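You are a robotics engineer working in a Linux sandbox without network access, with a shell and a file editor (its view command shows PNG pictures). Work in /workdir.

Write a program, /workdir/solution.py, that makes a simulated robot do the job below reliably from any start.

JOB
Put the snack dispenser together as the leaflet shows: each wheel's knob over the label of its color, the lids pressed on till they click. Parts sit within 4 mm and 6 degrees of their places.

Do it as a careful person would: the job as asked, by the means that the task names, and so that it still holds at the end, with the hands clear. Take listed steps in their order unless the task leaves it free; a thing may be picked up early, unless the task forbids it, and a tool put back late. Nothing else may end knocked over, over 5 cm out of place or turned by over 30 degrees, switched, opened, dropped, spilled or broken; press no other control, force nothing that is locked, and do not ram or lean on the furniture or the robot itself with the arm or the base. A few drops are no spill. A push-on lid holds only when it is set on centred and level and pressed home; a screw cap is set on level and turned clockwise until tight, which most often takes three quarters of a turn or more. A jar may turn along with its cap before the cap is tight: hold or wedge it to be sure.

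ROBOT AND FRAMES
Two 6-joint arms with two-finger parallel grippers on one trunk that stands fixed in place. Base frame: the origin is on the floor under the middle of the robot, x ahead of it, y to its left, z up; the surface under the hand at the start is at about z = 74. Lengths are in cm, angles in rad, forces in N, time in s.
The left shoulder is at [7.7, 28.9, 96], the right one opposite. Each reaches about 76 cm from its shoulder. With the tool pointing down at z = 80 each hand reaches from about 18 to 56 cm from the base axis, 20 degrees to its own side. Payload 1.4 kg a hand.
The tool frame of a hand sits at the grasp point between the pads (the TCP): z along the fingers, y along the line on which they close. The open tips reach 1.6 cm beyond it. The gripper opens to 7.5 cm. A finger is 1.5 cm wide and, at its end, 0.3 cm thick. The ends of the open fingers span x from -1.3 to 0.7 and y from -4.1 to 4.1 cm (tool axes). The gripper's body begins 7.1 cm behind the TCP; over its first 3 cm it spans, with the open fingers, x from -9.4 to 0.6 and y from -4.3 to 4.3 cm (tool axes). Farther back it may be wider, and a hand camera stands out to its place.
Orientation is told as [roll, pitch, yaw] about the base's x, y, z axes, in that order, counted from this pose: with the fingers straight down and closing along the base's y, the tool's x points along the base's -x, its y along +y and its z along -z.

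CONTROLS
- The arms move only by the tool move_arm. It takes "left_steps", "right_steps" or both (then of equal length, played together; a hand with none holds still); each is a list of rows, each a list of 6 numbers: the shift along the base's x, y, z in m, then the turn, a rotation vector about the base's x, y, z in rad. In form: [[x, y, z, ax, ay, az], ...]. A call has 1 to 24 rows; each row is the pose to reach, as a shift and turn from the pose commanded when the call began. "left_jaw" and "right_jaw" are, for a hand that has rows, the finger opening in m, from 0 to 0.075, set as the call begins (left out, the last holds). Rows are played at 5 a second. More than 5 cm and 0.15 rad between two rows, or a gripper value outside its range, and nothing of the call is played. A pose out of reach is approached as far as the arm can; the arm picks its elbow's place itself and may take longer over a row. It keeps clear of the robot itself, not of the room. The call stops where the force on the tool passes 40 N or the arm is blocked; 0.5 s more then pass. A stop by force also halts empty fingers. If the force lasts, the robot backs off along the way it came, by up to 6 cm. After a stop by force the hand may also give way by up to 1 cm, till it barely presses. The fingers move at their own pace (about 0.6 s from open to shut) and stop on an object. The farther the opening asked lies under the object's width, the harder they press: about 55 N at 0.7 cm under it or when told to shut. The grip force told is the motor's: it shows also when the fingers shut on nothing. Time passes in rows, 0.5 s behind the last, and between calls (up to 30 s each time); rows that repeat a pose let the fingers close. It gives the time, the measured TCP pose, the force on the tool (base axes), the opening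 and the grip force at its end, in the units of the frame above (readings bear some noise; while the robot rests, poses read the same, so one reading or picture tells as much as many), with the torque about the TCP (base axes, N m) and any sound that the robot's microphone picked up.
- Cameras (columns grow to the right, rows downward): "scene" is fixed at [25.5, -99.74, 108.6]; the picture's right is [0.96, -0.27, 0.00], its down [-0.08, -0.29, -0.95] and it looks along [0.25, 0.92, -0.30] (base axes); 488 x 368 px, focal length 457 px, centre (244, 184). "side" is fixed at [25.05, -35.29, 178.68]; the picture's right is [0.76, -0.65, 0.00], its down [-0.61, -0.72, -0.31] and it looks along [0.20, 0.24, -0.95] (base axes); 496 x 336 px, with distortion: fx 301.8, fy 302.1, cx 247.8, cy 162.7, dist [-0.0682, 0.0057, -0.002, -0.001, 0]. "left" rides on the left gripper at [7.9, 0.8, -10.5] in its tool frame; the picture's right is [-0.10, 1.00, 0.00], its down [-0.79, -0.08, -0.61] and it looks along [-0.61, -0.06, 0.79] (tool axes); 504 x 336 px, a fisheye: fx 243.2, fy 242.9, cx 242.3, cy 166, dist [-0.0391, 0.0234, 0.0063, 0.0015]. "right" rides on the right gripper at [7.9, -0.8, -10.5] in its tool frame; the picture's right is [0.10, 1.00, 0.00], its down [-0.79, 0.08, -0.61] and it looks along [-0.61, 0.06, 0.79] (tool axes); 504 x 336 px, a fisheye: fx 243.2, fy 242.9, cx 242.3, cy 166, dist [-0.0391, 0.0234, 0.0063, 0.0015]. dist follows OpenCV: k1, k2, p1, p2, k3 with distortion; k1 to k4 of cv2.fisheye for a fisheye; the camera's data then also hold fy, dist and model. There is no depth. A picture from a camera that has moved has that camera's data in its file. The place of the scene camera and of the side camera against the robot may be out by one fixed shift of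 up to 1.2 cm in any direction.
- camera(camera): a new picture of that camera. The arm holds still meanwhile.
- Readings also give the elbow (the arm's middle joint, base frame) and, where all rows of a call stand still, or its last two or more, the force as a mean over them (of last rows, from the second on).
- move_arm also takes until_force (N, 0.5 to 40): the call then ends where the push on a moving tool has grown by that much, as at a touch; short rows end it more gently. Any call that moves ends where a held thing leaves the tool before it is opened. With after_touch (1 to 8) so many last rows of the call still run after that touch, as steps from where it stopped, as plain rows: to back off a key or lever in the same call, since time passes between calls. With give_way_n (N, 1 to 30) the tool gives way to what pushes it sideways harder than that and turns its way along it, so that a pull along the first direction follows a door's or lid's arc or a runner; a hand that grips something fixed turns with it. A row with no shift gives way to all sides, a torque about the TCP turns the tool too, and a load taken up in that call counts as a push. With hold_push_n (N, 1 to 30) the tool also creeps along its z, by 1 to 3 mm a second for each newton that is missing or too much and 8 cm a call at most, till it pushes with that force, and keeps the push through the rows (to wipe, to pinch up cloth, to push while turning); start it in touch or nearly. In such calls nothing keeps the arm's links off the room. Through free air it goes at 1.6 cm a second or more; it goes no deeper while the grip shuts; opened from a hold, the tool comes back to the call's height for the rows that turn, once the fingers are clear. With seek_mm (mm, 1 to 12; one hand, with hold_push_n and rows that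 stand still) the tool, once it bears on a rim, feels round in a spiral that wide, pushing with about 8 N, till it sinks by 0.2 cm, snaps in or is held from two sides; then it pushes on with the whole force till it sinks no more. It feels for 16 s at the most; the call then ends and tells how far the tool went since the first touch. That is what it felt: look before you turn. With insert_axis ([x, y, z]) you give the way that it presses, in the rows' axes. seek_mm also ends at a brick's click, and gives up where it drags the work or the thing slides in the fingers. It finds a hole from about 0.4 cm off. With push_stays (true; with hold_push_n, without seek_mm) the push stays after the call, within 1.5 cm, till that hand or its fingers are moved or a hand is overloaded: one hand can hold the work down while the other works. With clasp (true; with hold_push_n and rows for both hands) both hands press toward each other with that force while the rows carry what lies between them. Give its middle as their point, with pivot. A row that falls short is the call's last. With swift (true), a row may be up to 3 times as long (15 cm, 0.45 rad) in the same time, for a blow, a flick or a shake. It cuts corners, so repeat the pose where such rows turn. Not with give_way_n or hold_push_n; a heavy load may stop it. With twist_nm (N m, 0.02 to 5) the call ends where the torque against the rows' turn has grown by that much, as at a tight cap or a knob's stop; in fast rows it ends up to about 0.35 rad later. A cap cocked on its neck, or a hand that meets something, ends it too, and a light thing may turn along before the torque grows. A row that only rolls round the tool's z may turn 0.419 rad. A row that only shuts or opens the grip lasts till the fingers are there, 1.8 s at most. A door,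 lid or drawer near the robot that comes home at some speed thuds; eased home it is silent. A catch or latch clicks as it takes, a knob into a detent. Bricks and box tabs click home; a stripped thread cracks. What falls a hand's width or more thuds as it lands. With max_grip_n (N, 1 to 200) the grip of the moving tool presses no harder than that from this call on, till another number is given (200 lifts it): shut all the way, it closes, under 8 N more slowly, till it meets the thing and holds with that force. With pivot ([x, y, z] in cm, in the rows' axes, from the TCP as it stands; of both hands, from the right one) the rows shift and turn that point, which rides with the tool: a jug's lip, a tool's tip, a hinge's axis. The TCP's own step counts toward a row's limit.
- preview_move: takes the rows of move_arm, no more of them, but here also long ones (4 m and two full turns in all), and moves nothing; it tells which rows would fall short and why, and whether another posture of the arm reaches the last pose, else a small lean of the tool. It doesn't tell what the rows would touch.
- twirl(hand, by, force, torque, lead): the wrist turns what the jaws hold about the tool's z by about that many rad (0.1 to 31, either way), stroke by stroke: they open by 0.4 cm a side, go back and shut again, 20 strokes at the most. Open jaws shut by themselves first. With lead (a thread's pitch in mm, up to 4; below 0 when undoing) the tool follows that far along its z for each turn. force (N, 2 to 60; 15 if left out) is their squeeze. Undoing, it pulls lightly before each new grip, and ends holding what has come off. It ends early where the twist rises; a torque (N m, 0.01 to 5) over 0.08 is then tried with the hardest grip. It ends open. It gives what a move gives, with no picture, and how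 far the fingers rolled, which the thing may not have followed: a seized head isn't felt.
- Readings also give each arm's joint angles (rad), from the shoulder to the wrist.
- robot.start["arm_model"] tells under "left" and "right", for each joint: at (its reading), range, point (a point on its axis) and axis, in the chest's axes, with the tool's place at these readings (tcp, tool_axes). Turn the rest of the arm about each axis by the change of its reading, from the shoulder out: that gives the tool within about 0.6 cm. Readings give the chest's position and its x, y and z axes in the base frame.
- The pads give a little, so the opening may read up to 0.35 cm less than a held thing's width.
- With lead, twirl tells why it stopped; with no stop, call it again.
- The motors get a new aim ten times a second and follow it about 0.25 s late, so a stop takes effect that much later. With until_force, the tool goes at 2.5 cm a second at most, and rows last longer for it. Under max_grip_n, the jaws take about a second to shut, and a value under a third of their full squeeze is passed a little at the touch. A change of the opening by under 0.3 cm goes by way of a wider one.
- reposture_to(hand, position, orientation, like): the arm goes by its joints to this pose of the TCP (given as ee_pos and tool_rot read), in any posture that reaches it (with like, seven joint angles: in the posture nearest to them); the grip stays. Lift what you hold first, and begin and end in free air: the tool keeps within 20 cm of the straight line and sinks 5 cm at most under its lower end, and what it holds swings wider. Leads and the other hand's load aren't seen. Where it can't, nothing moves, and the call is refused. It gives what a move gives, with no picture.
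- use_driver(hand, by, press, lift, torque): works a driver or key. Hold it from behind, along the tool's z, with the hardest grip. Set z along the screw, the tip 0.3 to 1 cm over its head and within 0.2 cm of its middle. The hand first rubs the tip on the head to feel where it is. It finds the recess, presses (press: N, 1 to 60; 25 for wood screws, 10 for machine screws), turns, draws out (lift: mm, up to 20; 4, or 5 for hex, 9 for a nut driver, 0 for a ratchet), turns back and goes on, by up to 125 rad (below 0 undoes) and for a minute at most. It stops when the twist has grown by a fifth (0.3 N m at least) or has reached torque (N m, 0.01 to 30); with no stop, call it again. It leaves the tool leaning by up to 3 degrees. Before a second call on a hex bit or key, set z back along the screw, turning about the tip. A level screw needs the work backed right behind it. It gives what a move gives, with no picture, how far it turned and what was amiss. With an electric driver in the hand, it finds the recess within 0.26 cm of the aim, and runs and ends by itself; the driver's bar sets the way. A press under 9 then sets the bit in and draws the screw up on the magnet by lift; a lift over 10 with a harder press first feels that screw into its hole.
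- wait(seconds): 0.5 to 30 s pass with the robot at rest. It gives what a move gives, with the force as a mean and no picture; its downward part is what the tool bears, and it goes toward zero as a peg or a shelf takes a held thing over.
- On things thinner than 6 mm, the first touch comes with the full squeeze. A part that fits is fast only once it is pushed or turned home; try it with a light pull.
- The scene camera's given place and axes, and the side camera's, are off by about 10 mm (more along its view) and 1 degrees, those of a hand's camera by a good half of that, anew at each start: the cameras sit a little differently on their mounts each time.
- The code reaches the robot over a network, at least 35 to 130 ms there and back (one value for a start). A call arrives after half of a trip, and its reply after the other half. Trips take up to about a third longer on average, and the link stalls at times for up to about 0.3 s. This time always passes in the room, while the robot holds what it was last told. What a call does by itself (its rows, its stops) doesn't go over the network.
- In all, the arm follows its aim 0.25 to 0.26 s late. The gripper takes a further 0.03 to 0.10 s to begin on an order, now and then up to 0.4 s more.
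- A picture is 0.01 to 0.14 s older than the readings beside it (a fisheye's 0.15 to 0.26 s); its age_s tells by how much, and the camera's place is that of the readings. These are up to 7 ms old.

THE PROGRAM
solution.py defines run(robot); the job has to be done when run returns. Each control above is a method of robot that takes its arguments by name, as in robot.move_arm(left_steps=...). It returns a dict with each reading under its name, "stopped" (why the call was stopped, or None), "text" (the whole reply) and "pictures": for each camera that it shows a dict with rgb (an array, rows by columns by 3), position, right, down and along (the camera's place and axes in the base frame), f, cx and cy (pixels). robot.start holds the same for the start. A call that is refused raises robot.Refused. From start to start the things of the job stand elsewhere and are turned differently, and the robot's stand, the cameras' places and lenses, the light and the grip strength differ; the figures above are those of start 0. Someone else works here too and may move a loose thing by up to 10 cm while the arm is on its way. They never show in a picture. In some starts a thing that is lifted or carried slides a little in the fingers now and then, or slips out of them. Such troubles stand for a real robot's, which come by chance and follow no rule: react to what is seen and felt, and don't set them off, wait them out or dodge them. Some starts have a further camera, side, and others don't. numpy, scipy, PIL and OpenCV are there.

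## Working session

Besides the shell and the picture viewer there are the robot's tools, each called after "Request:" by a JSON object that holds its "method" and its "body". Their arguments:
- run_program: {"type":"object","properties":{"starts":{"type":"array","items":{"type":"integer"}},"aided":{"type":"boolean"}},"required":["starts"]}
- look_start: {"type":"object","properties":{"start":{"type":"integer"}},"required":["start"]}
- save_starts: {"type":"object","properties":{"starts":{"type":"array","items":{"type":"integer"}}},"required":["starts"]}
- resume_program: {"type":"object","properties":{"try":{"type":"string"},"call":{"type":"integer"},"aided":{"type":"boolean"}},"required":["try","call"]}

Start 0 reads:
time_s: 0.0
left_ee_pos: [31.32, 11.52, 96.01]
left_tool_rot: [-0.009, 0.0, -0.007]
left_contact_force: [0.5, 0.3, 0.5]
left_moment: [-0.01, 0.0, -0.02]
left_width: 7.51
left_finger_force: 0.1
left_joint angles: [0.553, 0.295, 0.0, 1.564, 1.278, 1.564, 0.548]
left_elbow: [14.31, 24.9, 121.31]
right_ee_pos: [31.04, -12.59, 100.96]
right_tool_rot: [0.012, -0.007, 0.002]
right_contact_force: [-1.0, 0.8, 0.0]
right_moment: [-0.01, -0.01, -0.01]
right_width: 7.51
right_finger_force: 0.0
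right_joint angles: [0.531, 0.267, 0.0, 1.403, 1.459, 1.564, 0.531]
right_elbow: [13.71, -25.5, 121.51]
chest position: [0.01, 0.0, 96.0]
chest axes: [[1.0, -0.0004, 0.0], [0.0004, 1.0, 0.0], [0.0, 0.0, 1.0]]
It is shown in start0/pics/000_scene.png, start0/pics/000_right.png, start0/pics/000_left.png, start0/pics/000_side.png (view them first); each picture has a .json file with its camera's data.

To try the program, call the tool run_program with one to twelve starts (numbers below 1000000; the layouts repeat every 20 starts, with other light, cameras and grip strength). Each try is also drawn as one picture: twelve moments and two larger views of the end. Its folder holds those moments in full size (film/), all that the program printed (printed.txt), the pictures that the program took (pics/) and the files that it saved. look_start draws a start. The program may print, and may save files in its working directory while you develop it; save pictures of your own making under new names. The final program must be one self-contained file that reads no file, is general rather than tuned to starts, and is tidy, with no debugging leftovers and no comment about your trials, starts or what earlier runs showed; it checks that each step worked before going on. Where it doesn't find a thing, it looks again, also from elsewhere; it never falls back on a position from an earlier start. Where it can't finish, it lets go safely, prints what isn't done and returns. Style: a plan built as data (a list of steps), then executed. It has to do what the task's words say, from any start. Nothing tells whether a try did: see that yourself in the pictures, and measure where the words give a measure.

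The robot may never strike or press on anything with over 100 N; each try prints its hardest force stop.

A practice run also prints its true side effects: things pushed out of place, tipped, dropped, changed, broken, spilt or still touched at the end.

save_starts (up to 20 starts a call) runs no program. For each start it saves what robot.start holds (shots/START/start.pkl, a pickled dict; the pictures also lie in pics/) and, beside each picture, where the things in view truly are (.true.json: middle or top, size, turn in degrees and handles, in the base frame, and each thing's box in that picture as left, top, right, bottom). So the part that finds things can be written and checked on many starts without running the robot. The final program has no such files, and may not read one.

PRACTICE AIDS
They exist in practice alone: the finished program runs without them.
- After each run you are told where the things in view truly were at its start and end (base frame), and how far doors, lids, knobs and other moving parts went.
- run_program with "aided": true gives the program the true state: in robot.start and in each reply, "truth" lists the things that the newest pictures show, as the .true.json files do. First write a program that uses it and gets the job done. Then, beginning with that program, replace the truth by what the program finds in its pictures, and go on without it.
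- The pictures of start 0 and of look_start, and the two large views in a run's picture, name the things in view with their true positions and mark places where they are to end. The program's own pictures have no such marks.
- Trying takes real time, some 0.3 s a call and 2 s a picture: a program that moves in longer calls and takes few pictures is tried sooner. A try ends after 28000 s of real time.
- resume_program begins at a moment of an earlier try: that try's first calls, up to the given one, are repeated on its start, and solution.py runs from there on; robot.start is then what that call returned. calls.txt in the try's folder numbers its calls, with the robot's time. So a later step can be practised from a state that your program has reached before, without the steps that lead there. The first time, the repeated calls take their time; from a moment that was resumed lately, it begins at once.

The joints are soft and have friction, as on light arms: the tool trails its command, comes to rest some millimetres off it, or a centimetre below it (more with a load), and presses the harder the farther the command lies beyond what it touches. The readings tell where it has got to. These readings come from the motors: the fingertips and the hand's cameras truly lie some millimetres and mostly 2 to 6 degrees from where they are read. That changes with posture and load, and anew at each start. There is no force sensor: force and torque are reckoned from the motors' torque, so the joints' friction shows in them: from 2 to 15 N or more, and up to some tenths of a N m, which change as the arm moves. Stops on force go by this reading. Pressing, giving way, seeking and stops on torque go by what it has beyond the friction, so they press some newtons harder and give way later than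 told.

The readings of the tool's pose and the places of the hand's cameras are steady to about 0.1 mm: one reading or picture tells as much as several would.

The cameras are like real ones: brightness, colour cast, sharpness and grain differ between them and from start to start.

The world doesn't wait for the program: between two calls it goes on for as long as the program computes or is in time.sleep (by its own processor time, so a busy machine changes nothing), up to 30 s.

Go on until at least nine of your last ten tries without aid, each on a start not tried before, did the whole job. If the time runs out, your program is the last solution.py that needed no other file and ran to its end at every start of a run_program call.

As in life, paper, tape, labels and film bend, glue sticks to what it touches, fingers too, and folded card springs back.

```bash
cd /workdir; ls -laR . | head -60; cat start0/pics/*.json; nproc; free -g; python3 --version; pip list 2>/dev/null
```

```text
.:
total 16
drwxr-xr-x  4 agent agent 4096 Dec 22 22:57 .
drwxr-xr-x 22 root  root  4096 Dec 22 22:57 ..
drwxr-xr-x  2 agent agent 4096 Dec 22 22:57 pics
drwxr-xr-x  3 agent agent 4096 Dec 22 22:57 start0

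./pics:
total 8
drwxr-xr-x 2 agent agent 4096 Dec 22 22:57 .
drwxr-xr-x 4 agent agent 4096 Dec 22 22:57 ..

./start0:
total 12
drwxr-xr-x 3 agent agent 4096 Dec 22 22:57 .
drwxr-xr-x 4 agent agent 4096 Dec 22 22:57 ..
drwxr-xr-x 2 agent agent 4096 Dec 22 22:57 pics

./start0/pics:
total 1040
drwxr-xr-x 2 agent agent   4096 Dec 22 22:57 .
drwxr-xr-x 3 agent agent   4096 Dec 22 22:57 ..
-rw-r--r-- 1 agent agent    272 Jan  1  1970 000_left.json
-rw-r--r-- 1 agent agent 258156 Jan  1  1970 000_left.png
-rw-r--r-- 1 agent agent    271 Jan  1  1970 000_right.json
-rw-r--r-- 1 agent agent 231223 Jan  1  1970 000_right.png
-rw-r--r-- 1 agent agent    195 Jan  1  1970 000_scene.json
-rw-r--r-- 1 agent agent 263993 Jan  1  1970 000_scene.png
-rw-r--r-- 1 agent agent    274 Jan  1  1970 000_side.json
-rw-r--r-- 1 agent agent 277594 Jan  1  1970 000_side.png
{"position": [23.42, 12.48, 106.4], "right": [0.1047, 0.9945, -0.0087], "down": [0.7848, -0.0772, 0.615], "along": [0.6109, -0.0712, -0.7885], "f": 243.2, "cx": 242.3, "cy": 166.0, "fy": 242.9, "dist": [-0.0391, 0.0234, 0.0063, 0.0015], "model": "fisheye", "age_s": 0.226}{"position": [23.05, -13.44, 111.41], "right": [-0.098, 0.9952, 0.0103], "down": [0.7813, 0.0704, 0.6201], "along": [0.6164, 0.0689, -0.7844], "f": 243.2, "cx": 242.3, "cy": 166.0, "fy": 242.9, "dist": [-0.0391, 0.0234, 0.0063, 0.0015], "model": "fisheye", "age_s": 0.19}{"position": [25.5, -99.74, 108.6], "right": [0.9642, -0.2651, 0.0], "down": [-0.0798, -0.2903, -0.9536], "along": [0.2528, 0.9195, -0.3011], "f": 457.4, "cx": 244.0, "cy": 184.0, "age_s": 0.134}{"position": [25.05, -35.29, 178.68], "right": [0.762, -0.6476, 0.0], "down": [-0.6149, -0.7236, -0.3134], "along": [0.2029, 0.2388, -0.9496], "f": 301.8, "cx": 247.8, "cy": 162.7, "fy": 302.1, "dist": [-0.0682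, 0.0057, -0.002, -0.001, 0], "model": "radial", "age_s": 0.107}2
               total        used        free      shared  buff/cache   available
Mem:               3           0           3           0           0           3
Swap:              0           0           0
Python 3.13.15
```

View /workdir/start0/pics/000_scene.png

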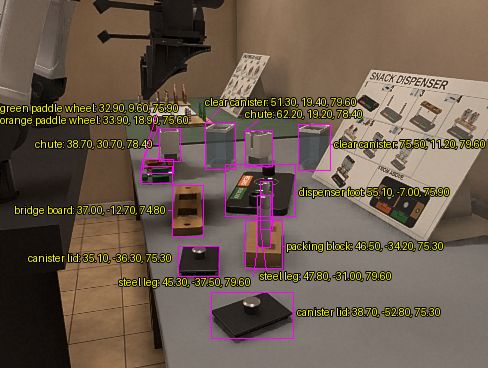

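View /workdir/start0/pics/000_right.png

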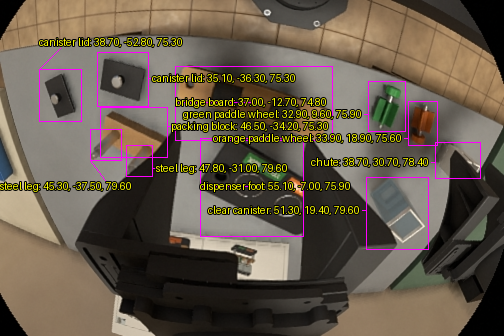

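View /workdir/start0/pics/000_left.png

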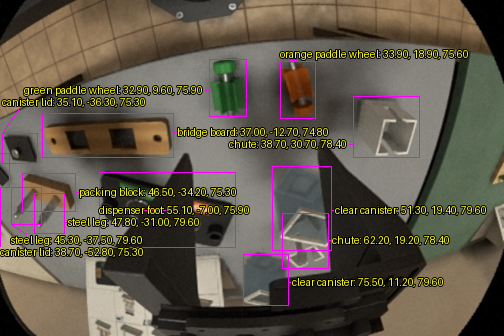

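View /workdir/start0/pics/000_side.png

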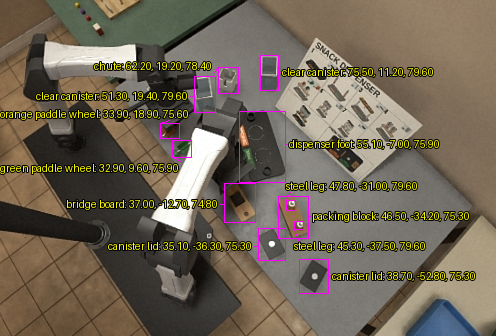

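Request:
{"method": "save_starts", "body": {"starts": [0,1,2,3,4,5,6,7,8,9,10,11,12,13,14,15,16,17,18,19]}}

```text
shots/0: start.pkl, pics/000_scene.true.json, pics/000_right.true.json, pics/000_left.true.json, pics/000_side.true.json
shots/1: start.pkl, pics/000_scene.true.json, pics/000_right.true.json, pics/000_left.true.json, pics/000_side.true.json
shots/2: start.pkl, pics/000_scene.true.json, pics/000_right.true.json, pics/000_left.true.json, pics/000_side.true.json
shots/3: start.pkl, pics/000_scene.true.json, pics/000_right.true.json, pics/000_left.true.json, pics/000_side.true.json
shots/4: start.pkl, pics/000_scene.true.json, pics/000_right.true.json, pics/000_left.true.json, pics/000_side.true.json
shots/5: start.pkl, pics/000_scene.true.json, pics/000_right.true.json, pics/000_left.true.json, pics/000_side.true.json
shots/6: start.pkl, pics/000_scene.true.json, pics/000_right.true.json, pics/000_left.true.json, pics/000_side.true.json
shots/7: start.pkl, pics/000_scene.true.json, pics/000_right.true.json, pics/000_left.true.json, pics/000_side.true.json
shots/8: start.pkl, pics/000_scene.true.json, pics/000_right.true.json, pics/000_left.true.json, pics/000_side.true.json
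shots/9: start.pkl, pics/000_scene.true.json, pics/000_right.true.json, pics/000_left.true.json, pics/000_side.true.json
shots/10: start.pkl, pics/000_scene.true.json, pics/000_right.true.json, pics/000_left.true.json, pics/000_side.true.json
shots/11: start.pkl, pics/000_scene.true.json, pics/000_right.true.json, pics/000_left.true.json, pics/000_side.true.json
shots/12: start.pkl, pics/000_scene.true.json, pics/000_right.true.json, pics/000_left.true.json, pics/000_side.true.json
shots/13: start.pkl, pics/000_scene.true.json, pics/000_right.true.json, pics/000_left.true.json, pics/000_side.true.json
shots/14: start.pkl, pics/000_scene.true.json, pics/000_right.true.json, pics/000_left.true.json, pics/000_side.true.json
shots/15: start.pkl, pics/000_scene.true.json, pics/000_right.true.json, pics/000_left.true.json, pics/000_side.true.json
shots/16: start.pkl, pics/000_scene.true.json, pics/000_right.true.json, pics/000_left.true.json, pics/000_side.true.json
shots/17: start.pkl, pics/000_scene.true.json, pics/000_right.true.json, pics/000_left.true.json, pics/000_side.true.json
shots/18: start.pkl, pics/000_scene.true.json, pics/000_right.true.json, pics/000_left.true.json, pics/000_side.true.json
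shots/19: start.pkl, pics/000_scene.true.json, pics/000_right.true.json, pics/000_left.true.json, pics/000_side.true.json
```

```bash
cd /workdir; ls -R shots | head -40; python3 -c "
import numpy, scipy, cv2, PIL; print(numpy.__version__, scipy.__version__, cv2.__version__, PIL.__version__)"; python3 -c "import matplotlib; print(matplotlib.__version__)"; which gcc g++ cc
```

```text
shots:
0
1
10
11
12
13
14
15
16
17
18
19
2
3
4
5
6
7
8
9

shots/0:
pics
start.pkl

shots/0/pics:
000_left.json
000_left.png
000_left.true.json
000_right.json
000_right.png
000_right.true.json
000_scene.json
000_scene.png
000_scene.true.json
000_side.json
000_side.png
000_side.true.json

2.3.5 1.16.1 4.12.0 12.3.0Traceback (most recent call last):
  File "<string>", line 1, in <module>
    import matplotlib; print(matplotlib.__version__)
    ^^^^^^^^^^^^^^^^^
ModuleNotFoundError: No module named 'matplotlib'
which: no gcc in (/usr/local/sbin:/usr/local/bin:/usr/sbin:/usr/bin:/sbin:/bin)
which: no g++ in (/usr/local/sbin:/usr/local/bin:/usr/sbin:/usr/bin:/sbin:/bin)
which: no cc in (/usr/local/sbin:/usr/local/bin:/usr/sbin:/usr/bin:/sbin:/bin)
```

```bash
cd /workdir; python3 -c "
import json
for e in json.load(open('shots/0/pics/000_scene.true.json')): print(e)
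" ; cat shots/0/pics/000_scene.true.json | head -c 5000; python3 -c "
import pickle
d=pickle.load(open('shots/0/start.pkl','rb'))
for k,v in d.items():
    if k=='pictures':
        for c,p in v.items(): print(c,{a:(b if a!='rgb' else b.shape) for a,b in p.items()})
    else: print(k,':',v)
"
```

```text
time_s
things
{"time_s": 0.0, "things": [{"name": "dispenser foot", "centre": [55.1, -7.0, 75.9], "size": [26.0, 13.0, 3.8], "yaw": -115.0, "tilt": 0, "foot_top_z": [74.0, 77.8], "box": [225, 164, 295, 216]}, {"name": "bridge board", "centre": [37.0, -12.7, 74.8], "size": [25.0, 5.6, 1.6], "yaw": -99.0, "tilt": 0, "foot_top_z": [74.0, 75.6], "box": [172, 185, 203, 236]}, {"name": "steel leg", "centre": [47.8, -31.0, 79.6], "size": [2.0, 2.0, 10.5], "yaw": -111.0, "tilt": 0, "foot_top_z": [74.4, 84.9], "box": [260, 181, 272, 229]}, {"name": "chute", "centre": [62.2, 19.2, 78.4], "size": [5.6, 5.2, 8.8], "yaw": -62.0, "tilt": 0, "foot_top_z": [74.0, 82.8], "box": [245, 130, 272, 166]}, {"name": "orange paddle wheel", "centre": [33.9, 18.9, 75.6], "size": [3.2, 7.5, 3.2], "yaw": 101.0, "tilt": 0, "foot_top_z": [74.0, 77.2], "box": [143, 159, 173, 173]}, {"name": "clear canister", "centre": [75.5, 11.2, 79.6], "size": [8.4, 5.8, 11.2], "yaw": 46.0, "tilt": 0, "foot_top_z": [74.0, 85.2], "box": [298, 124, 330, 170]}, {"name": "steel leg", "centre": [45.3, -37.5, 79.6], "size": [2.0, 2.0, 10.5], "yaw": -111.0, "tilt": 0, "foot_top_z": [74.4, 84.9], "box": [257, 195, 270, 247]}, {"name": "chute", "centre": [38.7, 30.7, 78.4], "size": [5.6, 5.2, 8.8], "yaw": 86.0, "tilt": 0, "foot_top_z": [74.0, 82.8], "box": [159, 128, 180, 161]}, {"name": "green paddle wheel", "centre": [32.9, 9.6, 75.9], "size": [4.2, 7.5, 3.8], "yaw": -92.0, "tilt": 0, "foot_top_z": [74.0, 77.8], "box": [141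, 166, 172, 183]}, {"name": "clear canister", "centre": [51.3, 19.4, 79.6], "size": [8.4, 5.8, 11.2], "yaw": 60.0, "tilt": 0, "foot_top_z": [74.0, 85.2], "box": [205, 123, 235, 169]}, {"name": "canister lid", "centre": [35.1, -36.3, 75.3], "size": [8.6, 6.0, 2.7], "yaw": 77.0, "tilt": 0, "foot_top_z": [74.0, 76.7], "box": [178, 246, 219, 276]}, {"name": "canister lid", "centre": [38.7, -52.8, 75.3], "size": [8.6, 6.0, 2.7], "yaw": -164.0, "tilt": 0, "foot_top_z": [74.0, 76.7], "box": [211, 292, 293, 338]}, {"name": "packing block", "centre": [46.5, -34.2, 75.3], "size": [13.0, 5.6, 2.6], "yaw": -111.0, "tilt": 0, "foot_top_z": [74.0, 76.6], "box": [245, 220, 282, 268]}]}stopped : None
text : time_s: 0.0
left_ee_pos: [31.32, 11.52, 96.01]
left_tool_rot: [-0.009, 0.0, -0.007]
left_contact_force: [0.5, 0.3, 0.5]
left_moment: [-0.01, 0.0, -0.02]
left_width: 7.51
left_finger_force: 0.1
left_joint angles: [0.553, 0.295, 0.0, 1.564, 1.278, 1.564, 0.548]
left_elbow: [14.31, 24.9, 121.31]
right_ee_pos: [31.04, -12.59, 100.96]
right_tool_rot: [0.012, -0.007, 0.002]
right_contact_force: [-1.0, 0.8, 0.0]
right_moment: [-0.01, -0.01, -0.01]
right_width: 7.51
right_finger_force: 0.0
right_joint angles: [0.531, 0.267, 0.0, 1.403, 1.459, 1.564, 0.531]
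right_elbow: [13.71, -25.5, 121.51]
chest position: [0.01, 0.0, 96.0]
chest axes: [[1.0, -0.0004, 0.0], [0.0004, 1.0, 0.0], [0.0, 0.0, 1.0]]
time_s : 0.0
left_ee_pos : [31.32, 11.52, 96.01]
left_tool_rot : [-0.009, 0.0, -0.007]
left_contact_force : [0.5, 0.3, 0.5]
left_moment : [-0.01, 0.0, -0.02]
left_width : 7.51
left_finger_force : 0.1
left_joint angles : [0.553, 0.295, 0.0, 1.564, 1.278, 1.564, 0.548]
left_elbow : [14.31, 24.9, 121.31]
right_ee_pos : [31.04, -12.59, 100.96]
right_tool_rot : [0.012, -0.007, 0.002]
right_contact_force : [-1.0, 0.8, 0.0]
right_moment : [-0.01, -0.01, -0.01]
right_width : 7.51
right_finger_force : 0.0
right_joint angles : [0.531, 0.267, 0.0, 1.403, 1.459, 1.564, 0.531]
right_elbow : [13.71, -25.5, 121.51]
chest position : [0.01, 0.0, 96.0]
chest axes : [[1.0, -0.0004, 0.0], [0.0004, 1.0, 0.0], [0.0, 0.0, 1.0]]
scene {'position': array([ 25.5 , -99.74, 108.6 ]), 'right': array([ 0.9642, -0.2651,  0.    ]), 'down': array([-0.0798, -0.2903, -0.9536]), 'along': array([ 0.2528,  0.9195, -0.3011]), 'f': 457.4, 'cx': 244.0, 'cy': 184.0, 'age_s': 0.134, 'rgb': (368, 488, 3)}
right {'position': array([ 23.05, -13.44, 111.41]), 'right': array([-0.098 ,  0.9952,  0.0103]), 'down': array([0.7813, 0.0704, 0.6201]), 'along': array([ 0.6164,  0.0689, -0.7844]), 'f': 243.2, 'cx': 242.3, 'cy': 166.0, 'fy': 242.9, 'dist': array([-0.0391,  0.0234,  0.0063,  0.0015]), 'model': 'fisheye', 'age_s': 0.19, 'rgb': (336, 504, 3)}
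left {'position': array([ 23.42,  12.48, 106.4 ]), 'right': array([ 0.1047,  0.9945, -0.0087]), 'down': array([ 0.7848, -0.0772,  0.615 ]), 'along': array([ 0.6109, -0.0712, -0.7885]), 'f': 243.2, 'cx': 242.3, 'cy': 166.0, 'fy': 242.9, 'dist': array([-0.0391,  0.0234,  0.0063,  0.0015]), 'model': 'fisheye', 'age_s': 0.226, 'rgb': (336, 504, 3)}
side {'position': array([ 25.05, -35.29, 178.68]), 'right': array([ 0.762 , -0.6476,  0.    ]), 'down': array([-0.6149, -0.7236, -0.3134]), 'along': array([ 0.2029,  0.2388, -0.9496]), 'f': 301.8, 'cx': 247.8, 'cy': 162.7, 'fy': 302.1, 'dist': array([-0.0682,  0.0057, -0.002 , -0.001 ,  0.    ]), 'model': 'radial', 'age_s': 0.107, 'rgb': (336, 496, 3)}
arm_model : {'left': {'at': [0.55362, 0.29566, 0.0, 1.56364, 1.27723, 1.56399, 0.54751], 'range': [[-2.58309, 3.01942], [-1.53589, 2.05949], [0.0, 0.0], [0.03491, 3.05433], [-1.53589, 1.53589], [0.03491, 3.10669], [-2.05949, 2.05949]], 'point': [[6.0, 30.0, -4.09], [7.7, 28.95, 0.0], [7.7, 28.95, 0.0], [14.24, 24.9, 25.25], [35.68, 11.66, 24.04], [39.07, 9.56, 16.66], [35.71, 11.61, 13.11]], 'axis': [[0.0, 0.0, -1.0], [0.5257, 0.8507, 0.0], [0.0, 0.0, 0.0], [0.5257, 0.8507, 0.0], [0.5257, 0.8507, 0.0], [0.8507, -0.5257, 0.0051], [-0.0007, 0.0085, 1.0]], 'slides': [False, False, False, False, False, False, False], 'tcp': [31.32, 11.52, 0.0], 'tool_axes': [[-1.0, 0.006, -0.0007], [0.0061, 0.9999, -0.0085], [0.0007, -0.0085, -1.0]]}, 'right': {'at': [0.53145, 0.26634, 0.0, 1.40342, 1.45962, 1.56399, 0.52988], 'range': [[-2.58309, 3.01942], [-1.53589, 2.05949], [0.0, 0.0], [0.03491, 3.05433], [-1.53589, 1.53589], [0.03491, 3.10669], [-2.05949, 2.05949]], 'point': [[6.0, -30.0, -4.09], [7.72, -28.98, 0.0], [7.72, -28.98, 0.0], [13.71, -25.46, 25.47], [35.24, -12.81, 29.02], [38.73, -10.76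, 21.67], [35.35, -12.72, 18.09]], 'axis': [[0.0, 0.0, 1.0], [-0.5067, 0.8621, 0.0], [0.0, 0.0, 0.0], [-0.5067, 0.8621, 0.0], [-0.5067, 0.8621, 0.0], [-0.862, -0.5067, -0.0123], [0.0072, 0.012, -0.9999]], 'slides': [False, False, False, False, False, False, False], 'tcp': [31.04, -12.57, 4.96], 'tool_axes': [[-1.0, -0.0014, -0.0072], [-0.0015, 0.9999, 0.012], [0.0072, 0.012, -0.9999]]}}
```

```bash
cd /workdir; mkdir -p v; python3 -c "
import cv2
for c in ['scene','side','left','right']:
    im=cv2.imread(f'shots/0/pics/000_{c}.png'); cv2.imwrite(f'v/{c}.png',cv2.resize(im,None,fx=3,fy=3,interpolation=cv2.INTER_CUBIC))
"
```

```text
(no output)
```

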